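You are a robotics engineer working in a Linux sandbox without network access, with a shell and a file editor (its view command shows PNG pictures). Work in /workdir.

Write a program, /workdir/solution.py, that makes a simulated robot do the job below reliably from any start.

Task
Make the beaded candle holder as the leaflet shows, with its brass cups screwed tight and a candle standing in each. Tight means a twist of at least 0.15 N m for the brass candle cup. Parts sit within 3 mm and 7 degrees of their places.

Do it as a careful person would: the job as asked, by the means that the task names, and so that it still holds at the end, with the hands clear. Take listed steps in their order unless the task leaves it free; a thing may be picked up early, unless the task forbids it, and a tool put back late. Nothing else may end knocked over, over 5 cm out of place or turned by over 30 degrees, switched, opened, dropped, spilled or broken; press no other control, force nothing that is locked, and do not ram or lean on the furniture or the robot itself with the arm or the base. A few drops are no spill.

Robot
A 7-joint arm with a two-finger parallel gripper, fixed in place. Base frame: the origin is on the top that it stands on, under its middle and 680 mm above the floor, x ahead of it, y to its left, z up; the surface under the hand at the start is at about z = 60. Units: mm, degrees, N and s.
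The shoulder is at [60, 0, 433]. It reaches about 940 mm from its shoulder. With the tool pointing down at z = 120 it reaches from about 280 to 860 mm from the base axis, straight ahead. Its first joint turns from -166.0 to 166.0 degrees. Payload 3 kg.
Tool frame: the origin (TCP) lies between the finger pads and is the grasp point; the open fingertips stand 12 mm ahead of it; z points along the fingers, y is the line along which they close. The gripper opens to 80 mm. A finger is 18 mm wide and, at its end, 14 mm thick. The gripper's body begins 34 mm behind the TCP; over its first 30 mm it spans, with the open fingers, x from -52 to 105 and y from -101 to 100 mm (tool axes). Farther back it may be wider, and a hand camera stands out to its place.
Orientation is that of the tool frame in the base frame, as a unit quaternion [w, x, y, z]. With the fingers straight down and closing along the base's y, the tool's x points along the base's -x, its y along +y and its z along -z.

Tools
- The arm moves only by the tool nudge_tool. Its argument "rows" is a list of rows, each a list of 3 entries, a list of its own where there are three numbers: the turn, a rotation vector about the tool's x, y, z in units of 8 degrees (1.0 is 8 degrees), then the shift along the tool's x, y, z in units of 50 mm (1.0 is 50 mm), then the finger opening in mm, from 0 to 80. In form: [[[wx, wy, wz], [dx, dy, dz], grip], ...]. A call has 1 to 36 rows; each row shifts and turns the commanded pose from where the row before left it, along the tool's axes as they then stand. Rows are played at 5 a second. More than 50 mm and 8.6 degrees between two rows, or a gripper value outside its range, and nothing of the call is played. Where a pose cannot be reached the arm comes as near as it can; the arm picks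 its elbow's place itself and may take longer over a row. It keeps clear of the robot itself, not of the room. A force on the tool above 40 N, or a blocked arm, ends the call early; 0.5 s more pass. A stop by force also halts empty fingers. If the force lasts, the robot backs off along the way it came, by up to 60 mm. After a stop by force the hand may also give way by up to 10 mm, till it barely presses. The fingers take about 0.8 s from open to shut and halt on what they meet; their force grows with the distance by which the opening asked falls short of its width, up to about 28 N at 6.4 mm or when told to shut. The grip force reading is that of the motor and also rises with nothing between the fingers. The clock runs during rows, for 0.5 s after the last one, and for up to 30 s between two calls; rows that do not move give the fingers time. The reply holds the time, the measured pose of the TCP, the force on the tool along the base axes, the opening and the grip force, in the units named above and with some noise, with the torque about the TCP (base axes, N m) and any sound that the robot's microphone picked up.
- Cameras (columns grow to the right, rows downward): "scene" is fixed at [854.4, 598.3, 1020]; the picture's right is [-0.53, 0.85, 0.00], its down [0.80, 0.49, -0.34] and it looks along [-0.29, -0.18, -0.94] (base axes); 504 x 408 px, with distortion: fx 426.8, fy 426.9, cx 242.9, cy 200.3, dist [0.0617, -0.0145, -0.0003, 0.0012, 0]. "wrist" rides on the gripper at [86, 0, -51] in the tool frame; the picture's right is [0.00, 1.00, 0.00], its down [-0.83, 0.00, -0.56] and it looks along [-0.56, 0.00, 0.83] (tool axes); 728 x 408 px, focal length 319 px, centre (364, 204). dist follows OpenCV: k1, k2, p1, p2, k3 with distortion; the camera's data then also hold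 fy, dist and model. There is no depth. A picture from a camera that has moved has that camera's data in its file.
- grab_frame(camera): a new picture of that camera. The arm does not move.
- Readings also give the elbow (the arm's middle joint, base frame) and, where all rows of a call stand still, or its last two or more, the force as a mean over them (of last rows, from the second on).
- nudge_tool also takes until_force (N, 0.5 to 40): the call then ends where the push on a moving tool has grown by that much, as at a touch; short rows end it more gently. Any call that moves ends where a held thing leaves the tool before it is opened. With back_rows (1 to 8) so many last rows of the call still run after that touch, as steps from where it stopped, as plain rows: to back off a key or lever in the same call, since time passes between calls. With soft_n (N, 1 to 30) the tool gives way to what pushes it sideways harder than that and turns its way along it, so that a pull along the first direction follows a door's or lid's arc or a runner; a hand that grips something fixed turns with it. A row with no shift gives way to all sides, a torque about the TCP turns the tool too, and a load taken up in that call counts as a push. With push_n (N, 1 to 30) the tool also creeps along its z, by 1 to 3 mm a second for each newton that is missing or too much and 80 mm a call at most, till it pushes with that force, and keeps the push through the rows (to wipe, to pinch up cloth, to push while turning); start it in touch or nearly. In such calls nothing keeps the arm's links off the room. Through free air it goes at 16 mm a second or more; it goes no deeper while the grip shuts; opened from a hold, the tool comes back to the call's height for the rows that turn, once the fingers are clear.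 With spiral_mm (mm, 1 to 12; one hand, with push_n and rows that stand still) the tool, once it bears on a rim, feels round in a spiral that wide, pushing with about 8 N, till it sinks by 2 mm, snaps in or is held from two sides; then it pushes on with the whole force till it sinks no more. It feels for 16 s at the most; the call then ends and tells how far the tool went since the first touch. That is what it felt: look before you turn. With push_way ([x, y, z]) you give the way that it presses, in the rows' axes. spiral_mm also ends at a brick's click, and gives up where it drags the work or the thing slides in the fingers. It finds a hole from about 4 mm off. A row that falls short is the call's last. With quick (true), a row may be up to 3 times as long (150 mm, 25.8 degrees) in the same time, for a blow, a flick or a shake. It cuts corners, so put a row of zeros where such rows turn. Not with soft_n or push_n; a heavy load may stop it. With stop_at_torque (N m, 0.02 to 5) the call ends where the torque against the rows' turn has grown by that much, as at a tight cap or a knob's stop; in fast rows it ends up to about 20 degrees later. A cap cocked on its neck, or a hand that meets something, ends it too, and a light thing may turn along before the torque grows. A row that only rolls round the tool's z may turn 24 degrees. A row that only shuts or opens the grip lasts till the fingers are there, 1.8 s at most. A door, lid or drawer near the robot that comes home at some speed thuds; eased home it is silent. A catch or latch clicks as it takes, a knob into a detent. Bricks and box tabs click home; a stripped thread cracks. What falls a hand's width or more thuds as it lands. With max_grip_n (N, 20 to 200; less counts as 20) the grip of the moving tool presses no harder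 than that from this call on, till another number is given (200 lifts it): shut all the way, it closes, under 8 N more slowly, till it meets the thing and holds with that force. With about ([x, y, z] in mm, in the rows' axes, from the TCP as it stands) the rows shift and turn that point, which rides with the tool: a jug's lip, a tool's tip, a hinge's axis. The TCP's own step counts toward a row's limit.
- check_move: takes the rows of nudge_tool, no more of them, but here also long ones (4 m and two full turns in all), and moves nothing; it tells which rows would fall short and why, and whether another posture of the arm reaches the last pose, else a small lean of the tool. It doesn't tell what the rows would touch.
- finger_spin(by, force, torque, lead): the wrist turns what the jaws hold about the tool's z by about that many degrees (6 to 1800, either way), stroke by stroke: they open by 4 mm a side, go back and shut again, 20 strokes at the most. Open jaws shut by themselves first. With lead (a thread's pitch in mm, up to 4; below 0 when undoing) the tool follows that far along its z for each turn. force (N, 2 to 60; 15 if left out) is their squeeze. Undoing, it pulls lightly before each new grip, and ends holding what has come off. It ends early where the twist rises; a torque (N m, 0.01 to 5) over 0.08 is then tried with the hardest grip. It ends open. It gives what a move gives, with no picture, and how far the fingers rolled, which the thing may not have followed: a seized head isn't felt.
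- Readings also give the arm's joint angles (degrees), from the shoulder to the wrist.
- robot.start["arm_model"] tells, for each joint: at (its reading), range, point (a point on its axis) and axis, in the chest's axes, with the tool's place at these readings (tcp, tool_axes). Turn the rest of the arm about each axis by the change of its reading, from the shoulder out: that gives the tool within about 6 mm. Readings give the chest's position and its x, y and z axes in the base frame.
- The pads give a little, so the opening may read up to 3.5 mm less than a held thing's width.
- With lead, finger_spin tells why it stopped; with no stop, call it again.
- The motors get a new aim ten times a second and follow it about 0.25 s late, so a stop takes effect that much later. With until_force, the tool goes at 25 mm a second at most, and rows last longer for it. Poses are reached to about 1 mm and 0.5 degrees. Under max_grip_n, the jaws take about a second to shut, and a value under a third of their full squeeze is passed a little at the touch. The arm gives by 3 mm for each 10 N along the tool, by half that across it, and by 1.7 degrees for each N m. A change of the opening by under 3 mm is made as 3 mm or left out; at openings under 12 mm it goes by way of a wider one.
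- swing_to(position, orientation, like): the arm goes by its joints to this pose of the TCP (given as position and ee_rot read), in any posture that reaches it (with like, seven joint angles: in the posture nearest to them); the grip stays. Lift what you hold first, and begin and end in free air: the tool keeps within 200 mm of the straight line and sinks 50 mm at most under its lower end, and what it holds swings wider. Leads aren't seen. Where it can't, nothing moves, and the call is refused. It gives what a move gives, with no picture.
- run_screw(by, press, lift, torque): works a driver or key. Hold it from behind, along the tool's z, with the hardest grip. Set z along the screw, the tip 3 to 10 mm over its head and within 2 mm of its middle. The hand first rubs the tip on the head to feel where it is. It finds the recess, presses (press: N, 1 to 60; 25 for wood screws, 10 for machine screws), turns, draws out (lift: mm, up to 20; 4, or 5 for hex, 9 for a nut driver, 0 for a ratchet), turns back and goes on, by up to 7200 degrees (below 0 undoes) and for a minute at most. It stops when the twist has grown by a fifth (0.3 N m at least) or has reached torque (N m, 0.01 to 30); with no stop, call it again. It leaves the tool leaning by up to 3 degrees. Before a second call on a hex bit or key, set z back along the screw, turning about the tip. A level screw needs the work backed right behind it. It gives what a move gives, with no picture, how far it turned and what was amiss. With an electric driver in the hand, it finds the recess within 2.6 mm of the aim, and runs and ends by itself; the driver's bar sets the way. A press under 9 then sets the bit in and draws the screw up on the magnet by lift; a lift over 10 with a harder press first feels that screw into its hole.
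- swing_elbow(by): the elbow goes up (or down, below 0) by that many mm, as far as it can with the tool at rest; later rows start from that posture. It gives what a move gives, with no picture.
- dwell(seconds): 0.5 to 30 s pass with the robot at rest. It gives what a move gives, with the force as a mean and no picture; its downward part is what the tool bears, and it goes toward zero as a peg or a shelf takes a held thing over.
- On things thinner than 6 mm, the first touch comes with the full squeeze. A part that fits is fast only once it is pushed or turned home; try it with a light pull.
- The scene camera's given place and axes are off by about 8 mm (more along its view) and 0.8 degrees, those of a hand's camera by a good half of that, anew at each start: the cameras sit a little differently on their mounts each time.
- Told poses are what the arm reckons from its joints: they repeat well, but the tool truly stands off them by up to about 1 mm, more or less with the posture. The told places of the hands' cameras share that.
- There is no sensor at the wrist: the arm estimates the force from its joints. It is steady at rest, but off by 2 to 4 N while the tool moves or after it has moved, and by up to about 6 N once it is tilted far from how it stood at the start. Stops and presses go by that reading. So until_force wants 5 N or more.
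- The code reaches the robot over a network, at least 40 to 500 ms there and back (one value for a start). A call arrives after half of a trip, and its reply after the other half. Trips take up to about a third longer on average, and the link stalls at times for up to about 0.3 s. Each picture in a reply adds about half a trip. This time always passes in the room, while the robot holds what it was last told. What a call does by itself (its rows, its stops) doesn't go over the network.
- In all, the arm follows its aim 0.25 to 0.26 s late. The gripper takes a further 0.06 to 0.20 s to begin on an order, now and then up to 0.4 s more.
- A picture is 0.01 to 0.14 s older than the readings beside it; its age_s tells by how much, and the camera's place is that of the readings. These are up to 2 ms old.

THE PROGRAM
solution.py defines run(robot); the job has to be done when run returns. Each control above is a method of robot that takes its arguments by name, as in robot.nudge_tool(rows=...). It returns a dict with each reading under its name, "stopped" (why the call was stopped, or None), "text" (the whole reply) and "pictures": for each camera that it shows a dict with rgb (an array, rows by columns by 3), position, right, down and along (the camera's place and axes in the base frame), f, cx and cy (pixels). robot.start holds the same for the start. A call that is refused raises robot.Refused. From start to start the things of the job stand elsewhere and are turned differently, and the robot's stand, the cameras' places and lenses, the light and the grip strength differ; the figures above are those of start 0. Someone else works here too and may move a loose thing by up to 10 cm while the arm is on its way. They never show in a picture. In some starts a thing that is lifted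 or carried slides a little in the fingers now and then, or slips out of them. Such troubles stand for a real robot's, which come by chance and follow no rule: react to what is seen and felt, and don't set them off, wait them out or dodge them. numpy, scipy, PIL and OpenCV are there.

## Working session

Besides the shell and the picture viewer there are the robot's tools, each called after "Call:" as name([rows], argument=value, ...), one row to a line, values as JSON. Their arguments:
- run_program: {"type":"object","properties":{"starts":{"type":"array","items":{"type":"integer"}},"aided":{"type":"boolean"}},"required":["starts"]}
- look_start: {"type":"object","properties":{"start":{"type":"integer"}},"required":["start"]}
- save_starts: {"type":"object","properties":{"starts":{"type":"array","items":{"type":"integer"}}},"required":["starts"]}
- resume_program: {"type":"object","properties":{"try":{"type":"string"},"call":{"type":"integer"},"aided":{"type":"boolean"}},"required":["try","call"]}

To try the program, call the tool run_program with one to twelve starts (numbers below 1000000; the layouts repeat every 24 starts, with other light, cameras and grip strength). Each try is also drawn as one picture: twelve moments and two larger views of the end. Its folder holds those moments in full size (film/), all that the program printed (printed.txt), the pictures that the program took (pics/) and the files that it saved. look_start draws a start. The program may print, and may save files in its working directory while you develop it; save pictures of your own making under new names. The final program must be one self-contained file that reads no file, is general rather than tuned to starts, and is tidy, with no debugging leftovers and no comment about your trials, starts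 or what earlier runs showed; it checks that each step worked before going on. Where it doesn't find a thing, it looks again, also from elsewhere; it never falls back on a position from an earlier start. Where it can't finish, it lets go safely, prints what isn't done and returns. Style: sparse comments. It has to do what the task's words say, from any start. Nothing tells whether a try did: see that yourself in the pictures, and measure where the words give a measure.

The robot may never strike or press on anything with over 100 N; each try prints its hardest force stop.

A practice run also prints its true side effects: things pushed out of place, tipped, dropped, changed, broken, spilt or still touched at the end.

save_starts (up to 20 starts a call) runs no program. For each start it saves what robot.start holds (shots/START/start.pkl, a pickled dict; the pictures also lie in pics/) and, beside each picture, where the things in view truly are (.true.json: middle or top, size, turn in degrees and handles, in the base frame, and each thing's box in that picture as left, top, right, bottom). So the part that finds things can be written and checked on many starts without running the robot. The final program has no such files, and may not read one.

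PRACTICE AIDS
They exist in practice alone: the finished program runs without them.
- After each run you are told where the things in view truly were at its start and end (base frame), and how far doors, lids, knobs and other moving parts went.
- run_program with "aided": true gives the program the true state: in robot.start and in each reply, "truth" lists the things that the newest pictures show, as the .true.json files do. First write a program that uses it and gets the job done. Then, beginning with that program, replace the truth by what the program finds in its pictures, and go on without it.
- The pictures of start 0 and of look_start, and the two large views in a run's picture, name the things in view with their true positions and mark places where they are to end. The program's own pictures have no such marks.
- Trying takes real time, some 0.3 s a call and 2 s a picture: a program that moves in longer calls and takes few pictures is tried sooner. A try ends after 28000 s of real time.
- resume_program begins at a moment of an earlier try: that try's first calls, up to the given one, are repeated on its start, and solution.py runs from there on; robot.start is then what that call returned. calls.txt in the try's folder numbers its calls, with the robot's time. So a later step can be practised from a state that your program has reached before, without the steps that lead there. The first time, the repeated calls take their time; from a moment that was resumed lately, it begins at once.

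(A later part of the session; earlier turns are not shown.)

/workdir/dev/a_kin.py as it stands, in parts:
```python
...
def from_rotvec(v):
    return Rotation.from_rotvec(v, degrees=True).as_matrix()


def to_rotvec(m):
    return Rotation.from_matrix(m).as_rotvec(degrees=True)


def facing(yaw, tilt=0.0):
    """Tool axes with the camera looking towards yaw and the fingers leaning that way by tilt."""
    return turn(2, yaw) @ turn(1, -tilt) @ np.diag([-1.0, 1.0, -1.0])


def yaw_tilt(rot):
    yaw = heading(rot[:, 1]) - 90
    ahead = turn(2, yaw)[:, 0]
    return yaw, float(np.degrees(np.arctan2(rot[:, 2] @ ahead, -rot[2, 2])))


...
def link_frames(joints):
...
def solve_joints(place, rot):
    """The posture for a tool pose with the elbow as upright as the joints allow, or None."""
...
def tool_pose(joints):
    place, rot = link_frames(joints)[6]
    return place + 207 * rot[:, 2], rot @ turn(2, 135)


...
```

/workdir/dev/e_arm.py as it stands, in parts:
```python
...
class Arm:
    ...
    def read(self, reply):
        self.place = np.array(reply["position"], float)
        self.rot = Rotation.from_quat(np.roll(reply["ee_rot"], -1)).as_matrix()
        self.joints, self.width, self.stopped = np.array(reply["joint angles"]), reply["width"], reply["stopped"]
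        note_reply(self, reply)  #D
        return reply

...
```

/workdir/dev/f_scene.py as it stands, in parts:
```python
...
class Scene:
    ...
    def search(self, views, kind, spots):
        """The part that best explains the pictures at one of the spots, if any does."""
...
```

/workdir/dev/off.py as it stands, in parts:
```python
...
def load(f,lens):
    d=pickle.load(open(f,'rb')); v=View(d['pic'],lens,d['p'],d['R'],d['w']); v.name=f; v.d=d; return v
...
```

```bash
cd /workdir; for s in 25 33 34; do echo "== $s"; cat runs/019_start$s/log.txt | cut -c1-230; done
```

```text
== 25
  17 p4   coarse 0 [np.float64(0.81), np.float64(0.67), np.float64(0.97), np.float64(0.78)]
  17 p4     travel [517.7 220.3 209.8] yaw -154 tilt -30 height 214
  35 p5     travel [617.3 268.1 195.1] yaw -154 tilt 0 height 199
  39 p6     travel [577.  199.3 206.4] yaw -224 tilt -10 height 199
  43 p7     travel [537.3 149.1 195.1] yaw 86 tilt 0 height 199
  45 p8     travel [438.6 180.9 177.7] yaw 26 tilt 10 height 181
  49 p9     travel [551.4 234.9 211.4] yaw 26 tilt -25 height 182
  52 p10    travel [483.3 289.1 195.1] yaw -44 tilt 0 height 199
  56 p11  survey 11 table -0.0 [-1.1  1.  -4.  -0.2  0.1 -0.3] shows 0.69
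  56 p11  teal bead 0
  56 p11   choose cost 0.0
  56 p11    travel [331.7 197.5  78. ] yaw -150 tilt 0 height 78
  69 p12   pre [0.3 0.1 0. ] shows 0.98 true [-0.   0.4  0. ] tilt 0 drift [0.1 0.  0. ]
  73 p12   grip 28.6 [0.1 0.2 0. ]
  76 p12   drawn [-27.6 -22.    0.3] None
  78 p13      follow board 0.39 [0.6 2.  0. ]
  78 p13    travel [466.9 229.7 101.9] yaw 30 tilt -0 height 112
  86 p14   aim base [-0.4  0.3 -0.1] part [ 0.4  0.2 -0.3] [-0.1 -0.   0. ] shows [9.7 9.5] w 28.6 drift [-0.3 -0.1 -0.1] true [ 0.9  0.3 -0.2] tilt 0
  92 p14   put (0, 0) sunk 42.2 of 42.0 [ 0.2 -0. ] [0.5 0.2]  F [-1.2, 1.0, 1.7]
  95 p15   done [0.  0.1 0. ] shows 1.00 true [ 0.  -0.2  0. ] tilt 0
  95 p15  teal bead 2
  95 p15   choose cost 5.5
  95 p15    travel [223.2 115.6  78.3] yaw -190 tilt 10 height 93
  97 p15  FAILED Traceback (most recent call last):
  File "solution.py", line 1252, in run
    job.persist(kind, rod)
    ~~~~~~~~~~~^^^^^^^^^^^
  File "solution.py", line 1239, in persist
    return self.add(kind, rod)
           ~~~~~~~~^^^^^^^^^^^
  File "solution.py", line 1210, in add
    self.take(kind, rod)
    ~~~~~~~~~^^^^^^^^^^^
  File "solution.py", line 1089, in take
    self.travel(place + 55 * UP, rot)
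    ~~~~~~~~~~~^^^^^^^^^^^^^^^^^^^^^^
  File "solution.py", line 1042, in travel
    self.check(arm.swing(end, rot, ends[1]))
               ~~~~~~~~~^^^^^^^^^^^^^^^^^^^
  File "solution.py", line 664, in swing
    return self.moved(self.robot.swing_to(position=place.tolist(), orientation=quaternion.tolist(),
                      ~~~~~~~~~~~~~~~~~~~^^^^^^^^^^^^^^^^^^^^^^^^^^^^^^^^^^^^^^^^^^^^^^^^^^^^^^^^^^
                                          like=joints.tolist()), place, rot)
                                          ^^^^^^^^^^^^^^^^^^^^^
           ~~~~~~~~~~~~^^
Refused: it found no way there; nothing moved

== 33
  20 p4   coarse 0 [np.float64(0.87), np.float64(0.68), np.float64(0.98), np.float64(0.79)]
  20 p4     travel [521.3 217.  212.4] yaw -155 tilt -30 height 214
  39 p5     travel [621.3 264.1 197.5] yaw -155 tilt 0 height 199
  43 p6     travel [579.2 195.5 208.9] yaw -225 tilt -10 height 199
  48 p7     travel [538.7 146.4 197.5] yaw 85 tilt 0 height 199
  51 p8     travel [440.6 180.  180. ] yaw 25 tilt 10 height 181
  56 p9     travel [553.8 233.3 213.9] yaw 25 tilt -25 height 181
  60 p10    travel [487.4 287.9 197.5] yaw -45 tilt 0 height 199
  64 p11  survey 11 table -0.4 [-1.6 -0.1 -0.5 -0.3  0.5  0.4] shows 0.64
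  64 p11  teal bead 0
  64 p11   choose cost 0.0
  64 p11    travel [361.4 269.5  77.6] yaw -40 tilt 0 height 78
  73 p12   pre [0.7 0.  0. ] shows 1.00 true [0.9 0.5 0.4] tilt 0 drift [0. 0. 0.]
  78 p12   grip 28.9 [-0.4  0.3 -0.2]
  78 p12    travel [466.1 230.  101.2] yaw -135 tilt 0 height 113
  90 p13   aim base [ 0.4 -0.2 -0.2] part [-0.2  0.2  0.4] [ 0.  -0.1  0. ] shows [ 9.5 10. ] w 28.9 drift [ 0.2  0.1 -0.1] true [1.  0.9 1. ] tilt 0
  97 p13   put (0, 0) sunk 41.2 of 42.0 [0.2 0.6] [0.1 0.3]  F [1.1, 0.3, -1.2]
 101 p14   done [ 0.1  0.1 -0.6] shows 1.00 true [0.8 0.8 1. ] tilt 0
 101 p14  teal bead 2
 101 p14   choose cost 0.0
 101 p14    travel [279.2 208.6  77.6] yaw -130 tilt 0 height 108
 108 p15   pre [1.  0.2 0. ] shows 0.99 true [0.8 0.2 0.4] tilt 0 drift [ 0.   0.  -0.1]
 113 p15   grip 29.6 [-0.1  0.1  0.3]
 113 p15    travel [622.1 229.7 101.8] yaw -45 tilt -0 height 173
 126 p16   aim base [ 0.2 -0.5 -0.4] part [-0.1  0.2 -0.1] [-0.  -0.6  0. ] shows [ 9.9 10. ] w 29.6 drift [-0.2 -0.2  0.2] true [0.7 0.4 0.3] tilt 0
 134 p16   put (0, 0) sunk 41.0 of 42.0 [ 0.6 -0.6] [ 0.2 -0.1]  F [0.5, 0.6, -0.2]
 137 p17   done [-0.5 -0.4 -0.7] shows 0.99 true [ 0.8 -0.3  1.1] tilt 0
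 137 p17  wooden bead 1
 137 p17   choose cost 0.2
 137 p17    travel [290.1 279.8  80.6] yaw -80 tilt -20 height 171
 149 p18   pre [ 1.3 -0.1  0. ] shows 1.00 true [0.6 0.3 0.4] tilt 0 drift [0. 0. 0.]
 154 p18   grip 31.5 [-0.2  0.4  0.2]
 154 p18    travel [544.3 229.4 174.8] yaw 30 tilt -20 height 176
 157 p18  FAILED Traceback (most recent call last):
  File "solution.py", line 1252, in run
    job.persist(kind, rod)
    ~~~~~~~~~~~^^^^^^^^^^^
  File "solution.py", line 1239, in persist
    return self.add(kind, rod)
           ~~~~~~~~^^^^^^^^^^^
  File "solution.py", line 1211, in add
    self.put(rod)
    ~~~~~~~~^^^^^
  File "solution.py", line 1171, in put
    mouth = self.aim_at(rod, rot)
  File "solution.py", line 1147, in aim_at
    self.travel(place, rot)
    ~~~~~~~~~~~^^^^^^^^^^^^
  File "solution.py", line 1042, in travel
    self.check(arm.swing(end, rot, ends[1]))
               ~~~~~~~~~^^^^^^^^^^^^^^^^^^^
  File "solution.py", line 664, in swing
    return self.moved(self.robot.swing_to(position=place.tolist(), orientation=quaternion.tolist(),
                      ~~~~~~~~~~~~~~~~~~~^^^^^^^^^^^^^^^^^^^^^^^^^^^^^^^^^^^^^^^^^^^^^^^^^^^^^^^^^^
                                          like=joints.tolist()), place, rot)
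                                          ^^^^^^^^^^^^^^^^^^^^^
           ~~~~~~~~~~~~^^
Refused: it found no way there; nothing moved

== 34
  17 p4   coarse 0 [np.float64(0.8), np.float64(0.68), np.float64(0.97), np.float64(0.73)]
  17 p4     travel [568.1 170.7 220.6] yaw -161 tilt -30 height 213
  36 p5     travel [672.8 205.8 206.5] yaw -161 tilt 0 height 199
  39 p6     travel [624.5 144.  217.6] yaw -231 tilt -10 height 199
  43 p7     travel [579.8  99.5 206.5] yaw 79 tilt 0 height 199
  46 p8     travel [486.9 142.6 189.3] yaw 19 tilt 10 height 182
  50 p9     travel [605.4 182.3 222.3] yaw 19 tilt -25 height 182
  54 p10    travel [544.5 243.  206.5] yaw -51 tilt 0 height 199
  58 p11  survey 11 table -0.4 [-2.7  1.7  7.8 -0.2 -0.2 -0.5] shows 0.60
  58 p11  teal bead 0
  58 p11   choose cost 0.0
  58 p11    travel [375.6 180.5  77.6] yaw -30 tilt 0 height 78
  68 p12   pre [-0.   0.3  0. ] shows 1.00 true [0.5 0.2 0.4] tilt 0 drift [0. 0. 0.]
  72 p12   grip 29.4 [ 0.1  0.1 -0.1]
  72 p12    travel [516.8 179.7 101.3] yaw 45 tilt 0 height 98
  78 p13   aim base [-0.1  0.2  0.1] part [-0.1  0.1  0. ] [-0.  -0.5 -0. ] shows [ 9.9 10. ] w 29.4 drift [-0.1  0.   0. ] true [ 0.5 -0.2  0.5] tilt 0
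  85 p13   put (0, 0) sunk 41.3 of 42.0 [-0.4  0.3] [ 0. -0.]  F [-0.7, 0.6, 0.9]
  89 p14   done [-0.1 -0.1 -0.9] shows 1.00 true [0.5 0.2 1.3] tilt 0
  89 p14  teal bead 2
  89 p14   choose cost 0.8
  89 p14    travel [301.3 110.6  77.6] yaw -30 tilt 0 height 78
  95 p15   pre [0.4 0.3 0. ] shows 1.00 true [0.3 0.2 0.4] tilt 0 drift [0. 0. 0.]
  99 p15   grip 29.4 [ 0.4 -0.1  0.1]
  99 p15    travel [672.3 180.3 101.5] yaw -225 tilt 0 height 158
 101 p15  LOST the arm fell short (None)
 102 p15    travel [390.5 152.1 243.4] yaw -155 tilt 0 height 152
 102 p15  FAILED Traceback (most recent call last):
  File "solution.py", line 1252, in run
    job.persist(kind, rod)
    ~~~~~~~~~~~^^^^^^^^^^^
  File "solution.py", line 1238, in persist
    self.review(lost.spot)
    ~~~~~~~~~~~^^^^^^^^^^^
  File "solution.py", line 1013, in review
    views = self.views_round(point, distance, -15)
  File "solution.py", line 1006, in views_round
    views += self.view_of(point, distance, postures) or self.view_of(point, distance + 80, postures)
             ~~~~~~~~~~~~^^^^^^^^^^^^^^^^^^^^^^^^^^^
  File "solution.py", line 997, in view_of
    self.travel(place, rot)
    ~~~~~~~~~~~^^^^^^^^^^^^
  File "solution.py", line 1042, in travel
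    self.check(arm.swing(end, rot, ends[1]))
               ~~~~~~~~~^^^^^^^^^^^^^^^^^^^
  File "solution.py", line 664, in swing
    return self.moved(self.robot.swing_to(position=place.tolist(), orientation=quaternion.tolist(),
                      ~~~~~~~~~~~~~~~~~~~^^^^^^^^^^^^^^^^^^^^^^^^^^^^^^^^^^^^^^^^^^^^^^^^^^^^^^^^^^
                                          like=joints.tolist()), place, rot)
                                          ^^^^^^^^^^^^^^^^^^^^^
           ~~~~~~~~~~~~^^
Refused: it found no way there; nothing moved
```

```bash
cd /workdir; for s in 26 27 28 29 30 31 32 35 46; do echo "== $s"; grep -E "LOST|STOP|SOUND|drawn|follow|rematch|search|hole|survey" runs/019_start$s/log.txt | cut -c1-200; grep " put " runs/019_start$s/log.txt | awk '{printf "%s%s %s/%s; ", $4,$5,$7,$9}'; echo; tail -1 runs/019_start$s/log.txt | cut -c1-40; done
```

```text
== 26
  68 p11  survey 11 table 60.8 [-0.3  2.3 -1.9  0.2  0.3 -0.6] shows 0.70
  89 p12   drawn [-35.    3.1   0.4] None
  93 p13      follow board 0.50 [1.  1.4 0. ]
(0,0) 2.3/44.0; (0,0) 2.9/44.0; (1.2,0) 44.4/44.0; (0,0) 42.0/42.0; (0,0) 47.4/48.0; (0,0) 19.6/20.0; (0,0) 20.5/20.0; (0,0) 41.6/42.0; (0,0) 41.4/42.0; (0,0) 33.8/34.0; 
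 390 p38   done [-0.4 -0.1 -0.9] shows 0
== 27
  59 p11  survey 11 table 0.8 [-0.2  3.6  7.7 -0.2 -0.3  0.2] shows 0.67
(0,0) 41.9/42.0; (0,0) 42.7/42.0; (0,0) 47.3/46.0; (0,0) 18.7/20.0; (0,0) 19.4/20.0; (0,0) 41.6/42.0; (0,0) 45.4/46.0; (0,0) 33.7/34.0; 
 293 p35   done [ 0.1 -0.   0.1] shows 0
== 28
  59 p11  survey 11 table 59.1 [-0.2  3.7 -3.4 -0.2  0.3  0.2] shows 0.67
(0,0) 44.4/44.0; (0,0) 42.3/42.0; (0,0) 46.2/46.0; (0,0) 19.4/20.0; (0,0) 20.6/20.0; (0,0) 41.7/42.0; (0,0) 42.0/42.0; (0,0) 32.9/34.0; 
 284 p35   done [-0.1 -0.  -0.3] shows 0
== 29
  68 p11  survey 11 table 60.3 [-0.1 -3.8  1.8 -0.1  0.   0.1] shows 0.57
(0,0) 41.5/42.0; (0,0) 44.6/44.0; (0,0) 46.8/46.0; (0,0) 19.8/20.0; (0,0) 20.0/20.0; (0,0) 41.7/42.0; (0,0) 41.4/42.0; (0,0) 33.6/34.0; 
 346 p35   done [ 0.2 -0.3 -0.8] shows 0
== 30
  58 p11  survey 11 table 60.8 [-0.9 -0.8  5.6  0.1  0.2 -0.9] shows 0.63
 208 p24     STOP stopped in row 6: the held thing left the tool; the commanded pose is now the measured one [816.2 269.  217.5] 0.0
 208 p24  LOST the pink bead slipped out
 223 p27      follow board 0.54 [-0.8  1.   0. ]
 223 p27      follow board 0.41 [-2.9  4.2  0. ]
 223 p27     search pink bead 7 best 1.00 [783.  261.1  76.8] [ 0.  -0.2 10. ] true [ 0.  -0.1 -0.8] tilt 0
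 243 p30     search pink bead 1 best 0.96 [783.2 260.9  76.8] [ 0.1 -0.2 10. ] true [-0.2  0.1 -0.8] tilt 0
(0,0) 44.5/44.0; (0,0) 42.1/42.0; (0,0) 47.5/48.0; (0,0) 20.0/20.0; (0,0) 20.3/20.0; (0,0) 41.5/42.0; (0,0) 42.4/42.0; (0,0) 33.5/34.0; 
 356 p42   done [ 0.  -0.5 -0.5] shows 0
== 31
  59 p11  survey 11 table 60.5 [ 3.1  2.6 -7.5  0.1 -0.2  0.2] shows 0.71
(0,0) 43.7/44.0; (0,0) 44.3/44.0; (0,0) 47.3/48.0; (0,0) 19.6/20.0; (0,0) 20.0/20.0; (0,0) 43.2/44.0; (0,0) 41.2/42.0; (0,0) 33.6/34.0; 
 319 p35   done [-0.1 -0.4 -1.1] shows 0
== 32
  70 p11  survey 11 table 60.4 [-0.2  0.6 -2.3 -0.3 -0.3 -0.6] shows 0.62
(0,0) 43.6/44.0; (0,0) 44.2/44.0; (0,0) 47.9/48.0; (0,0) 2.8/20.0; (0,0) 20.4/20.0; (0,0) 19.4/20.0; (0,0) 41.2/42.0; (0,0) 43.8/44.0; (0,0) 32.7/34.0; 
 393 p36   done [-0.3  0.3 -0.8] shows 0
== 35
  56 p10  survey 10 table 60.6 [ 2.5  6.3  2.6 -0.8  0.3  0.4] shows 0.63
 224 p26      follow yellow bead 0.52 [ 0.9 -0.5  0. ]
(0,0) 44.4/44.0; (0,0) 43.8/44.0; (0,0) 46.4/48.0; (0,0) 19.3/20.0; (0,0) 20.0/20.0; (0,0) 1.4/42.0; (0,0) 41.7/42.0; (0,0) 42.1/42.0; (0,0) 33.2/34.0; 
 309 p35   done [ 0.   0.2 -0.1] shows 0
== 46
  55 p11  survey 11 table 61.3 [3.3 3.9 5.7 0.2 0.1 0.3] shows 0.61
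  76 p12   drawn [-33.9   9.1   0.2] None
(0,0) 43.5/44.0; (0,0) 41.4/42.0; (0,0) 45.6/46.0; (0,0) 21.0/20.0; (0,0) 20.1/20.0; (0,0) 41.9/42.0; (0,0) 41.4/42.0; (0,0) 33.5/34.0; 
 302 p36   done [-0.2  0.1 -0.8] shows 0
```

```bash
cd /workdir; for s in 25 33 34; do echo "== $s"; tail -6 runs/019_start$s/calls.txt | cut -c1-400; done; ls runs/019_start34; grep -A1 -B3 "sunk 2\.\|sunk 1\.4" runs/019_start{26,32,35}/log.txt | cut -c1-240
```

```text
== 25
52 91.5 s nudge_tool
53 92.4 s nudge_tool
54 93.6 s nudge_tool
55 94.7 s dwell
56 94.7 s grab_frame
57 96.6 s nudge_tool
== 33
81 149.4 s dwell
82 149.6 s grab_frame
83 150.7 s nudge_tool
84 152.9 s nudge_tool
85 154.2 s nudge_tool
86 156.9 s nudge_tool
== 34
57 94.8 s grab_frame
58 95.8 s nudge_tool
59 97.8 s nudge_tool
60 98.8 s nudge_tool
61 101.3 s nudge_tool
62 102.1 s nudge_tool
calls.txt
film
film.png
log.txt
pics
printed.txt
solution.py
v001.pkl
v001.png
v002.pkl
v002.png
v003.pkl
v003.png
v004.pkl
v004.png
v005.pkl
v005.png
v006.pkl
v006.png
v007.pkl
v007.png
v008.pkl
v008.png
v009.pkl
v009.png
v010.pkl
v010.png
v011.pkl
v011.png
v012.pkl
v012.png
v013.pkl
v013.png
v014.pkl
v014.png
v015.pkl
v015.png
runs/019_start26/log.txt-  93 p13      follow board 0.50 [1.  1.4 0. ]
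runs/019_start26/log.txt-  93 p13    travel [639.2 308.9 159.8] yaw -165 tilt 10 height 113
runs/019_start26/log.txt- 103 p14   aim base [ 0.  -0.2  0. ] part [-0.3  0.2  0.1] [ 0.  -0.7 -0. ] shows [ 9.8 10. ] w 29.2 drift [0.  0.  0.1] true [ 0.1  0.4 -0.1] tilt 0
runs/019_start26/log.txt: 109 p14   put (0, 0) sunk 2.3 of 44.0 [ 0.8 -0. ] [0.9 0.2] stopped F [-0.7, 1.5, -0.6]
runs/019_start26/log.txt- 113 p15   aim base [-0.2  0.3 -0. ] part [-0.1  0.   0.1] [ 0.  -0.2 -0. ] shows [ 9.8 10. ] w 29.2 drift [0. 0. 0.] true [-0.1  0.5 -0.2] tilt 1
runs/019_start26/log.txt: 118 p15   put (0, 0) sunk 2.9 of 44.0 [0.2 0.3] [0.2 0.2] stopped F [0.2, 0.9, -1.1]
runs/019_start26/log.txt- 122 p16   aim base [ 0.1 -0.1  0.1] part [-0. -0.  0.] [ 0.  -0.1 -0. ] shows [ 9.8 10. ] w 29.2 drift [0.  0.  0.1] true [ 0.1  0.4 -0.6] tilt 1
--
runs/019_start32/log.txt- 206 p21   grip 39.3 [-0.3 -0.1  0.3]
runs/019_start32/log.txt- 206 p21    travel [639.  308.1 175.7] yaw 15 tilt -15 height 54
runs/019_start32/log.txt- 215 p22   aim base [0.3 0.1 0.4] part [ 0.7  0.1 -0.1] [ 0.2 -0.8  0.1] shows [9.8 9.6] w 39.3 drift [ 0.  -0.1 -0.2] true [-0.6  0.6 -1. ] tilt 0
runs/019_start32/log.txt: 221 p22   put (0, 0) sunk 2.8 of 20.0 [-0.1  0.8] [0.5 0.1] stopped F [0.5, -0.2, -0.7]
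runs/019_start32/log.txt- 225 p23   aim base [0.1 0.  0.4] part [-0.5  0.1  0.4] [-0.2  8.4 -0. ] shows [9.8 9.9] w 39.3 drift [0.1 0.  0.1] true [-0.7  0.3 -0.5] tilt 10
--
runs/019_start35/log.txt- 228 p26   grip 30.0 [-0.   0.6  0.4]
runs/019_start35/log.txt- 228 p26    travel [583.9 363.3 220.7] yaw -225 tilt -0 height 112
runs/019_start35/log.txt- 236 p27   aim base [ 0.3  0.3 -0. ] part [-0.6  0.4  0.2] [-0.1 -0.2 -3.2] shows [10.   9.2] w 30.0 drift [0.  0.1 0. ] true [-0.2 -0.5 -0.3] tilt 0
runs/019_start35/log.txt: 240 p27   put (0, 0) sunk 1.4 of 42.0 [-0.3 -0.1] [0.8 0.9] stopped F [-2.2, -1.9, 1.8]
runs/019_start35/log.txt- 242 p28   aim base [-0.5 -0.2 -0. ] part [-0.2  0.   0.1] [-0.2 -0.3 -0.6] shows [10.   9.6] w 30.0 drift [0.  0.1 0. ] true [ 0.2  0.3 -0.3] tilt 0
```

```bash
cd /workdir; cp solution.py v/sol_019.py; cat > /tmp/probe.py <<'EOF'

def run(robot):
    import time
    s = robot.start
    place = np.array(s["position"]); rot = Rotation.from_quat(np.roll(s["ee_rot"], -1)).as_matrix()
    print("at", place, yaw_tilt(rot), s["joint angles"], "mine", solve_joints(place, rot), s["elbow"])
    def chk(p, r):
        rows = [[(to_rotvec(rot.T @ r) / 8).tolist(), ((p - place) @ rot / 50).tolist(), 0]]
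        print("CHECK", p, robot.check_move(rows=rows)["text"][:500])
    def sw(p, r, like=True):
        q = np.roll(Rotation.from_matrix(r).as_quat(), 1).tolist()
        j = solve_joints(p, r)
        try:
            rep = robot.swing_to(position=p.tolist(), orientation=q, **({"like": j.tolist()} if like else {}))
            print("swing ok", like, j, rep["joint angles"]); return True
        except robot.Refused as e:
            print("refused", like, j, e)
    if abs(place[0] - 290) < 5:
        p, r = np.array([544.3, 229.4, 175.6]), facing(30, -20)
    elif abs(place[0] - 301) < 5:
        p, r = np.array([301.3, 110.6, 158]), rot
    else:
        p, r = np.array([223.2, 115.6, 93]), facing(-190, 10)
    chk(p, r)
    sw(p, r) or sw(p, r, False) or sw(p + (0, 0, 60), r) or sw(p + (40, 0, 0), r)
EOF
cat dev/a_kin.py /tmp/probe.py > solution.py; echo 'np.set_printoptions(precision=1, suppress=True, linewidth=200)' >> solution.py
```

```text
(no output)
```

Call:
resume_program(try="019_start33", call=86)

```text
start 33: the program ran to its end; ended at 163 s after 3 calls; force stops 0; side effects: big bead is still touched; picture: runs/020_start33/film.png
truly, at the start (base frame, mm): teal drum bead middle [363.0, 270.0, 20.0], turned -9.0 degrees; pink saucer bead middle [270.0, 138.0, 16.0], turned -9.0 degrees; wooden ball bead middle [352.0, 198.0, 23.0], turned -9.0 degrees; yellow faceted bead middle [302.0, 352.0, 19.0], turned -9.0 degrees; green saucer bead middle [762.0, 292.0, 16.0], turned -4.0 degrees; wooden ball bead middle [292.0, 280.0, 23.0], turned -9.0 degrees; teal drum bead middle [281.0, 209.0, 20.0], turned -9.0 degrees; pink saucer bead middle [341.0, 127.0, 16.0], turned -9.0 degrees; beeswax candle middle [817.0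, 71.0, 51.0], turned -4.0 degrees; beeswax candle middle [822.0, 143.0, 51.0], turned -4.0 degrees; beeswax candle middle [828.0, 215.0, 51.0], turned -4.0 degrees; brass candle cup middle [745.0, 77.0, 25.0], turned -94.0 degrees; brass candle cup middle [750.0, 148.0, 25.0], turned -94.0 degrees; brass candle cup middle [756.0, 220.0, 25.0], turned -94.0 degrees; black stop bar middle [128.0, 314.0, 9.0], turned 90.0 degrees; purple drum bead middle [374.0, 341.0, 20.0], turned -9.0 degrees
truly, at the end (base frame, mm): teal drum bead middle [467.0, 230.0, 36.0], turned -103.0 degrees; pink saucer bead middle [270.0, 138.0, 16.0], turned -9.0 degrees; wooden ball bead middle [352.0, 198.0, 23.0], turned -9.0 degrees; yellow faceted bead middle [302.0, 352.0, 19.0], turned -9.0 degrees; green saucer bead middle [762.0, 292.0, 16.0], turned -4.0 degrees; wooden ball bead middle [545.0, 229.0, 171.0], turned 102.0 degrees; teal drum bead middle [623.0, 229.0, 36.0], turned 76.0 degrees; pink saucer bead middle [341.0, 127.0, 16.0], turned -9.0 degrees; beeswax candle middle [817.0, 71.0, 51.0], turned -4.0 degrees; beeswax candle middle [822.0, 143.0, 51.0], turned -4.0 degrees; beeswax candle middle [828.0, 215.0, 51.0], turned -4.0 degrees; brass candle cup middle [745.0, 77.0, 25.0], turned -94.0 degrees; brass candle cup middle [750.0, 148.0, 25.0], turned -94.0 degrees; brass candle cup middle [756.0, 220.0, 25.0], turned -94.0 degrees; terrazzo candle base middle [545.0, 230.0, 64.0], turned 0.0 degrees; purple drum bead middle [374.0, 341.0, 20.0], turned -9.0 degrees
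at [291.2 279.6 176.4] (-79.97385076776631, -19.93054703600128) [-28.4, 25.1, 51.8, 160.1, -71.8, -0.1, -188.2] mine [ 70.1   6.7 -13.7 158.   87.7  15.   51. ] [249.1, -29.0, 698.0]
CHECK [544.3 229.4 175.6] would fall short: row 1 (row 1: joint 7 at its end (1 is at the shoulder); short by 222.0 mm and 94.0 degrees; another posture of the arm reaches the last pose)
refused True [ 25.7  30.6   0.  113.5  -1.8  55.8  -3. ] it found no way there; nothing moved
swing ok False [ 25.7  30.6   0.  113.5  -1.8  55.8  -3. ] [-111.4, -42.2, 134.3, 111.8, 31.0, 62.4, -25.1]
```

Call:
resume_program(try="019_start34", call=61)

```text
start 34: the program crashed; ended at 102 s after 3 calls; force stops 0; side effects: big bead is still touched; picture: runs/021_start34/film.png
truly, at the start (base frame, mm): teal drum bead middle [376.0, 181.0, 20.0], turned -2.0 degrees; pink saucer bead middle [299.0, 39.0, 16.0], turned -2.0 degrees; wooden ball bead middle [374.0, 109.0, 23.0], turned -2.0 degrees; yellow faceted bead middle [306.0, 255.0, 19.0], turned -2.0 degrees; green saucer bead middle [784.0, 239.0, 16.0], turned 12.0 degrees; wooden ball bead middle [304.0, 183.0, 23.0], turned -2.0 degrees; teal drum bead middle [302.0, 111.0, 20.0], turned -2.0 degrees; pink saucer bead middle [371.0, 37.0, 16.0], turned -2.0 degrees; beeswax candle middle [898.0, 42.0, 51.0], turned 12.0 degrees; beeswax candle middle [883.0, 112.0, 51.0], turned 12.0 degrees; beeswax candle middle [869.0, 183.0, 51.0], turned 12.0 degrees; brass candle cup middle [827.0, 27.0, 25.0], turned -78.0 degrees; brass candle cup middle [813.0, 98.0, 25.0], turned -78.0 degrees; brass candle cup middle [798.0, 168.0, 25.0], turned -78.0 degrees; terrazzo candle base middle [595.0, 180.0, 64.0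], turned 0.0 degrees; bead board middle [339.0, 146.0, 7.0], turned -2.0 degrees
truly, at the end (base frame, mm): teal drum bead middle [517.0, 180.0, 36.0], turned 74.0 degrees; pink saucer bead middle [299.0, 39.0, 16.0], turned -2.0 degrees; wooden ball bead middle [374.0, 109.0, 23.0], turned -2.0 degrees; yellow faceted bead middle [306.0, 255.0, 19.0], turned -2.0 degrees; green saucer bead middle [784.0, 239.0, 16.0], turned 12.0 degrees; wooden ball bead middle [304.0, 183.0, 23.0], turned -2.0 degrees; teal drum bead middle [301.0, 111.0, 147.0], turned -2.0 degrees; pink saucer bead middle [371.0, 37.0, 16.0], turned -2.0 degrees; beeswax candle middle [898.0, 42.0, 51.0], turned 12.0 degrees; beeswax candle middle [883.0, 112.0, 51.0], turned 12.0 degrees; beeswax candle middle [869.0, 183.0, 51.0], turned 12.0 degrees; brass candle cup middle [827.0, 27.0, 25.0], turned -78.0 degrees; brass candle cup middle [813.0, 98.0, 25.0], turned -78.0 degrees; brass candle cup middle [798.0, 168.0, 25.0], turned -78.0 degrees; bead board middle [339.0, 146.0, 7.0], turned -2.0 degrees; blank type spacer middle [203.0, 90.0, 14.0], turned 0.0 degrees
at [301.5 110.6 150.3] (-29.907015205075147, -0.22145280014903743) [-3.5, 5.4, 13.3, 173.8, -49.0, 1.6, 88.7] mine [ 73.    7.1 -30.7 172.   61.4   4.3  11. ] [170.9, 12.1, 740.0]
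CHECK [301.3 110.6 158. ] would fall short: row 1 (row 1: joint 4 at its end (1 is at the shoulder); short by 6.0 mm and 0.0 degrees; another posture of the arm reaches the last pose)
refused True [107.9   9.4 -63.9 172.   65.5   9.5   9. ] it found no way there; nothing moved
refused False [107.9   9.4 -63.9 172.   65.5   9.5   9. ] it found no way there; nothing moved
Traceback (most recent call last):
  File "solution.py", line 191, in run
    sw(p, r) or sw(p, r, False) or sw(p + (0, 0, 60), r) or sw(p + (40, 0, 0), r)
                                   ~~^^^^^^^^^^^^^^^^^^^
  File "solution.py", line 180, in sw
    rep = robot.swing_to(position=p.tolist(), orientation=q, **({"like": j.tolist()} if like else {}))
                                                                         ^^^^^^^^
AttributeError: 'NoneType' object has no attribute 'tolist'
```

Call:
resume_program(try="019_start25", call=57)

```text
start 25: the program ran to its end; ended at 100 s after 3 calls; force stops 0; side effects: none; picture: runs/022_start25/film.png
truly, at the start (base frame, mm): teal drum bead middle [332.0, 198.0, 20.0], turned -7.0 degrees; pink saucer bead middle [243.0, 63.0, 16.0], turned -7.0 degrees; wooden ball bead middle [323.0, 126.0, 23.0], turned -7.0 degrees; yellow faceted bead middle [269.0, 278.0, 19.0], turned -7.0 degrees; green saucer bead middle [715.0, 326.0, 16.0], turned 19.0 degrees; wooden ball bead middle [260.0, 206.0, 23.0], turned -7.0 degrees; teal drum bead middle [252.0, 135.0, 20.0], turned -7.0 degrees; pink saucer bead middle [315.0, 55.0, 16.0], turned -7.0 degrees; beeswax candle middle [854.0, 145.0, 51.0], turned 19.0 degrees; beeswax candle middle [831.0, 213.0, 51.0], turned 19.0 degrees; beeswax candle middle [807.0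, 281.0, 51.0], turned 19.0 degrees; brass candle cup middle [786.0, 122.0, 25.0], turned -71.0 degrees; brass candle cup middle [763.0, 190.0, 25.0], turned -71.0 degrees; brass candle cup middle [739.0, 258.0, 25.0], turned -71.0 degrees; purple drum bead middle [340.0, 269.0, 20.0], turned -7.0 degrees; candle holder leaflet middle [545.0, 505.0, 133.0], turned 0.0 degrees
truly, at the end (base frame, mm): teal drum bead middle [467.0, 230.0, 36.0], turned 174.0 degrees; pink saucer bead middle [215.0, 44.0, 16.0], turned -8.0 degrees; wooden ball bead middle [296.0, 105.0, 23.0], turned -8.0 degrees; yellow faceted bead middle [245.0, 258.0, 19.0], turned -9.0 degrees; green saucer bead middle [715.0, 326.0, 16.0], turned 19.0 degrees; wooden ball bead middle [235.0, 187.0, 23.0], turned -8.0 degrees; teal drum bead middle [225.0, 115.0, 20.0], turned -8.0 degrees; pink saucer bead middle [286.0, 34.0, 16.0], turned -8.0 degrees; beeswax candle middle [854.0, 145.0, 51.0], turned 19.0 degrees; beeswax candle middle [831.0, 213.0, 51.0], turned 19.0 degrees; beeswax candle middle [807.0, 281.0, 51.0], turned 19.0 degrees; brass candle cup middle [786.0, 122.0, 25.0], turned -71.0 degrees; brass candle cup middle [763.0, 190.0, 25.0], turned -71.0 degrees; brass candle cup middle [739.0, 258.0, 25.0], turned -71.0 degrees; bead board middle [264.0, 146.0, 7.0], turned -8.0 degrees; blank type spacer middle [153.0, 140.0, 14.0], turned 0.0 degrees
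at [467.1 230.   93.9] (29.79627498722209, -0.0813104086331336) [29.1, 30.3, 0.3, 139.5, 0.1, 10.3, -0.6] mine [ 29.5  30.3   0.  139.5   0.8  10.3  -1. ] [260.9, 112.1, 664.0]
CHECK [223.2 115.6  93. ] every row is in reach
refused True [ 34.5  25.6 -21.8 171.9 -63.9 -14.8 -94. ] it found no way there; nothing moved
swing ok False [ 34.5  25.6 -21.8 171.9 -63.9 -14.8 -94. ] [13.7, 27.6, -3.0, 158.1, -124.7, -6.1, -34.4]
```

```bash
cd /workdir; cat dev/off.py dev/t3.py dev/t4.py; ls shots/1 shots/1/pics; python3 - <<'EOF'
import json
d=json.load(open('/workdir/shots/1/pics/'+[f for f in __import__('os').listdir('/workdir/shots/1/pics') if 'scene' in f and 'true' in f][0]))
print(type(d))
for t in (d if isinstance(d,list) else d.get('things',d)): print({k:v for k,v in t.items() if k in('name','centre','turn','size','yaw','top')} if 'bead' not in t['name'] or 'board' in t['name'] else t['name'])
EOF
```

```text
import pickle,glob,sys,time,json
exec(''.join(open(f'/workdir/dev/{f}.py').read() for f in ('a_kin','b_things','c_view','d_find')))
np.set_printoptions(precision=2,suppress=True,linewidth=200)
def load(f,lens):
    d=pickle.load(open(f,'rb')); v=View(d['pic'],lens,d['p'],d['R'],d['w']); v.name=f; v.d=d; return v
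def draw(v,bodies,others,z=2):
    im=cv2.resize(np.clip(v.rgb[...,::-1]-6,0,255).astype(np.uint8),None,fx=z,fy=z,interpolation=cv2.INTER_CUBIC)
    for b in bodies:
        P,m,g=v.measure(b,others,3)
        for p,e in zip(v.project(P),m): cv2.circle(im,tuple(np.round((p*z+(z-1)/2)*8).astype(int)),7,(255,0,0) if abs(e)<1 else (0,0,255),-1,cv2.LINE_AA,3)
    return im
exec(open('/workdir/dev/off.py').read())
exec(open('/workdir/dev/e_arm.py').read()); exec(open('/workdir/dev/f_scene.py').read())
def log(*a): pass
S={}
for s in map(int,sys.argv[1:]):
    lens=Lens(); t0=time.time()
    V=[load(f,lens) for f in sorted(glob.glob(f'runs/016_start{s}/top*.pkl'))]
    top=np.concatenate([v.rgb[v.blind==0] for v in V]); lens.white=np.median(top[top[:,2]>np.percentile(top[:,2],93)],0)
    T=pickle.load(open(f'runs/016_start{s}/truth.pkl','rb'))
    p=pickle.load(open(f'runs/016_start{s}/scene.pkl','rb'))['pic']; C=np.array(p['position']); d=np.array(p['along']); c=C+d*(30-C[2])/d[2]
    sc=Scene(V,c); z0=sc.table; sc.refine(V); z1=sc.table
    V+=[load(f,lens) for f in sorted(glob.glob(f'runs/016_start{s}/cal*.pkl'))]; sc.refine(V); sc.map_clutter(V)
    E=np.array([min(((b.place-t['centre'])[:2] for t in T),key=np.linalg.norm) for b in sc.parts+[sc.base]])
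    L=[t for t in T if 'leaflet' in t['name']][0]; B=[t for t in T if 'terrazzo' in t['name']][0]
    print(s,'z %.1f %.1f %.1f'%(z0,z1,sc.table),E.mean(0),E.std(0),'base yaw %.1f'%wrap(heading(sc.base.rot[:,0])-B['yaw']),'leaf',(sc.leaflet.at((0,96.5,0))-L['centre'])[:2],'%.1f'%wrap(heading(sc.leaflet.rot[:,0])-L['yaw']),len(sc.clutter),'%.0fs'%(time.time()-t0))
    print('   shows',np.array([shows(V,b,sc.bodies()) for b in sc.parts+[sc.base]]))
    out=[]
    for kind,rod in STEPS:
        t0=time.time()
        part=[p for p in sc.parts if p.kind is kind][0]; room=Room(sc,part); c,p,R=plan_grasp(sc,room,part,rod)
        if p is None: out.append(kind.name+' NONE')
        else:
            c2,R2=plan_setting(sc,room,in_frame(part,p,R),rod)
            out.append('%s %.1f/%.1f t%.0f a%.0f'%(kind.name[:3],c,c2,yaw_tilt(R)[1],min(99,arm_gap(solve_joints(p,R),room.high))))
        sc.parts.remove(part); part.place=sc.seat(kind,rod); sc.stacks[rod].append(part)
    print('   ',' | '.join(out),'%.1f'%(time.time()-t0))
exec(open('/workdir/dev/t3.py').read().split("    out=[]")[0]+"""
    for part in [p for p in sc.parts if p.kind is PINK]:
        room=Room(sc,part); print(part.place)
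        for tilt in range(-20,-50,-5):
            tips = 12 * np.cos(np.radians(tilt)) + 9 * np.sin(np.radians(abs(tilt)))
            place = part.place + max(14, tips + 2) * UP; o=[]
            for yaw in range(130,250,10):
                R=facing(yaw,tilt); q=solve_joints(place,R)
                if q is not None: o.append('%d:h%.0f/%.0f a%.0f q4 %.0f'%(yaw,hand_gap(place,R,hand_boxes(54),room.tall),hand_gap(place,R,hand_boxes(54),room.flat,room.floor),arm_gap(q,room.high),q[3]))
            print(tilt,' '.join(o))
""")
shots/1:
pics
start.pkl

shots/1/pics:
000_scene.json
000_scene.png
000_scene.true.json
000_wrist.json
000_wrist.png
000_wrist.true.json
<class 'dict'>
teal drum bead
pink saucer bead
wooden ball bead
yellow faceted bead
green saucer bead
wooden ball bead
teal drum bead
pink saucer bead
{'name': 'beeswax candle', 'centre': [854.0, 145.0, 51.0], 'size': [22.0, 22.0, 86.0], 'yaw': 19.0}
{'name': 'beeswax candle', 'centre': [831.0, 213.0, 51.0], 'size': [22.0, 22.0, 86.0], 'yaw': 19.0}
{'name': 'beeswax candle', 'centre': [807.0, 281.0, 51.0], 'size': [22.0, 22.0, 86.0], 'yaw': 19.0}
{'name': 'brass candle cup', 'centre': [786.0, 122.0, 25.0], 'size': [38.0, 38.0, 33.0], 'yaw': -71.0}
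{'name': 'brass candle cup', 'centre': [763.0, 190.0, 25.0], 'size': [38.0, 38.0, 33.0], 'yaw': -71.0}
{'name': 'brass candle cup', 'centre': [739.0, 258.0, 25.0], 'size': [38.0, 38.0, 33.0], 'yaw': -71.0}
{'name': 'terrazzo candle base', 'centre': [545.0, 230.0, 64.0], 'size': [230.0, 66.0, 128.0], 'yaw': 0.0}
{'name': 'bead board', 'centre': [292.0, 166.0, 7.0], 'size': [132.0, 272.0, 14.0], 'yaw': -7.0}
```

```bash
cd /workdir; cat > dev/layouts.py <<'EOF'
import json,glob,pickle,re,numpy as np
out={}
for s in range(24):
    T=[]
    srcs=[]
    for f in glob.glob(f'/workdir/shots/{s}/pics/*.true.json'):
        d=json.load(open(f)); srcs+= [v for v in d.values() if isinstance(v,list)][0]
    for f in glob.glob('/workdir/runs/016_start*/truth.pkl'):
        if int(re.search(r'start(\d+)',f).group(1))%24==s: srcs+=pickle.load(open(f,'rb'))
    for d in glob.glob('/workdir/runs/019_start*'):
        if int(re.search(r'start(\d+)',d).group(1))%24==s:
            for f in sorted(glob.glob(d+'/v*.pkl'))[:10]: srcs+=pickle.load(open(f,'rb'))['truth']
    for t in srcs:
        if not any(u['name']==t['name'] and np.linalg.norm(np.subtract(u['centre'],t['centre']))<15 for u in T): T.append(t)
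    out[s]=T
    print(s,len(T),' | '.join('%s %s %.0f'%(t['name'].split()[0][:5]+t['name'].split()[-1][:4],np.array(t['centre']).astype(int),t['yaw']) for t in T if any(k in t['name'] for k in('board','leaflet','base'))))
pickle.dump(out,open('/workdir/dev/layouts.pkl','wb'))
EOF
python3 dev/layouts.py
```

```text
0 20 candlleaf [398 163 193] 135 | terrabase [583 364 124] 135 | candlboar [419 553  72] 150 | beadboar [756 235  67] 138
1 20 terrabase [545 230  64] 0 | beadboar [292 166   7] -7 | candlleaf [545 505 133] 0 | candlboar [785 235  12] 19
2 20 candlleaf [334 241 193] 135 | terrabase [583 364 124] 135 | candlboar [433 564  72] 143 | beadboar [786 212  67] 129
3 20 beadboar [354 292   7] 2 | candlleaf [697 485 133] -8 | terrabase [595 280  64] 0 | candlboar [832 190  12] -10
4 20 candlleaf [389 170 193] 135 | terrabase [583 364 124] 135 | candlboar [427 532  72] 143 | beadboar [745 222  67] 143
5 20 candlleaf [389 170 193] 135 | terrabase [583 364 124] 135 | candlboar [460 532  72] 135 | beadboar [746 208  67] 145
6 19 candlleaf [352 242 193] 134 | terrabase [583 364 124] 135 | beadboar [763 168  67] 134
7 20 candlleaf [398 180 193] 136 | terrabase [583 364 124] 135 | beadboar [757 249  67] 134 | candlboar [410 548  72] 140
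8 18 candlleaf [389 170 193] 135 | terrabase [583 364 124] 135 | beadboar [742 202  67] 141
9 21 terrabase [545 230  64] 0 | beadboar [322 239   7] -9 | candlboar [789 181  12] -4 | candlleaf [545 505 133] 0
10 20 terrabase [595 180  64] 0 | beadboar [339 146   7] -2 | candlleaf [564 443 133] -2 | candlboar [841 140  12] 12
11 20 candlleaf [332 279 193] 133 | terrabase [583 364 124] 135 | beadboar [753 176  67] 141 | candlboar [459 563  72] 124
12 20 candlleaf [ 410 -158  193] 89 | terrabase [ 670 -155  124] 90 | beadboar [ 689 -380   67] 94 | candlboar [673  58  72] 97
13 20 candlleaf [397 173 193] 134 | terrabase [583 364 124] 135 | candlboar [440 568  72] 135 | beadboar [773 209  67] 120
14 16 beadboar [381  90   7] -5 | terrabase [595 180  64] 0 | candlboar [832  64  12] 13
15 21 terrabase [545 230  64] 0 | beadboar [309 232   7] -5 | candlboar [769 219  12] 6 | candlleaf [626 485 133] -2
16 16 candlleaf [395 184 193] 135
17 16 
18 16 candlleaf [389 170 193] 135 | terrabase [583 364 124] 135
19 20 candlboar [418 524  72] 122 | candlleaf [389 170 193] 135 | terrabase [583 364 124] 135 | beadboar [755 197  67] 120
20 21 beadboar [360 194   7] 0 | terrabase [595 180  64] 0 | candlboar [816  86  12] -8 | candlleaf [595 455 133] 0
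21 16 candlleaf [389 170 193] 135
22 20 candlleaf [396 172 193] 136 | terrabase [583 364 124] 135 | candlboar [421 570  72] 146 | beadboar [784 219  67] 120
23 16 beadboar [256 367   7] 0
```

```bash
cd /workdir; cat > dev/t5.py <<'EOF'
exec(open('/workdir/dev/a_kin.py').read())
np.set_printoptions(precision=1,suppress=True,linewidth=200)
def jac(q):
    F=link_frames(q); p,R=tool_pose(q); J=[]
    for k,(o,r) in enumerate(F):
        z=r[:,2]*(-1 if k in(3,5) else 1); J.append(np.r_[np.cross(z,p-o)/1000,z])
    return np.array(J).T
def follow(q,p1,R1,n=40):
    p0,R0=tool_pose(q); w=to_rotvec(R1@R0.T)
    for k in range(1,n+1):
        p=p0+(p1-p0)*k/n; R=from_rotvec(w*k/n)@R0
        for _ in range(2):
            a,b=tool_pose(q); q=q+np.degrees(np.linalg.pinv(jac(q))@np.r_[(p-a)/1000,np.radians(to_rotvec(R@b.T))])
    return q
if __name__=='__main__':
    R=facing(-80,-20); q=solve_joints(np.array([290.1,279.8,80.6]),R); print(q,solve_joints(np.array([290.1,279.8,25.6]),R))
    q=follow(q,np.array([291.2,279.6,25.6]),R); print(q); q=follow(q,np.array([291.2,279.6,176.4]),R); print(q,'real [-28.4, 25.1, 51.8, 160.1, -71.8, -0.1, -188.2]')
    R=facing(-30,0); q=solve_joints(np.array([301.3,110.6,77.6]),R); print(q); q=follow(q,np.array([301.5,110.6,150.3]),R); print(q,'real [-3.5, 5.4, 13.3, 173.8, -49.0, 1.6, 88.7]')
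    a,b=np.array([-28.4, 25.1, 51.8, 160.1, -71.8, -0.1, -188.2]),np.array([25.7,30.6,0,113.5,-1.8,55.8,-3])
    for t in np.linspace(0,1,9): print(tool_pose(a+(b-a)*t)[0])
EOF
python3 dev/t5.py
```

```text
[  31.2   35.9   -0.4  155.9  -46.1  -26.7 -205. ] [ 14.7  49.1  20.4 153.9  -8.2 -27.6 115. ]
[  35.7   47.8   -3.   150.1  -40.1  -32.8 -209.3]
[ -27.    24.1   51.   160.9  -67.7   -1.2 -191.5] real [-28.4, 25.1, 51.8, 160.1, -71.8, -0.1, -188.2]
[ 24.8  27.5  -0.3 170.7  -0.5 -18.2  55. ]
[ 24.6   3.8  -0.2 177.4  -0.6  -1.2  55. ] real [-3.5, 5.4, 13.3, 173.8, -49.0, 1.6, 88.7]
[292.1 279.4 176.4]
[346.6 267.2 155.9]
[394.1 251.2 140.8]
[434.3 234.3 131.6]
[467.5 219.6 128.7]
[494.3 209.8 131.9]
[515.6 207.1 140.9]
[532.2 213.2 155.6]
[544.8 229.1 175.8]
```

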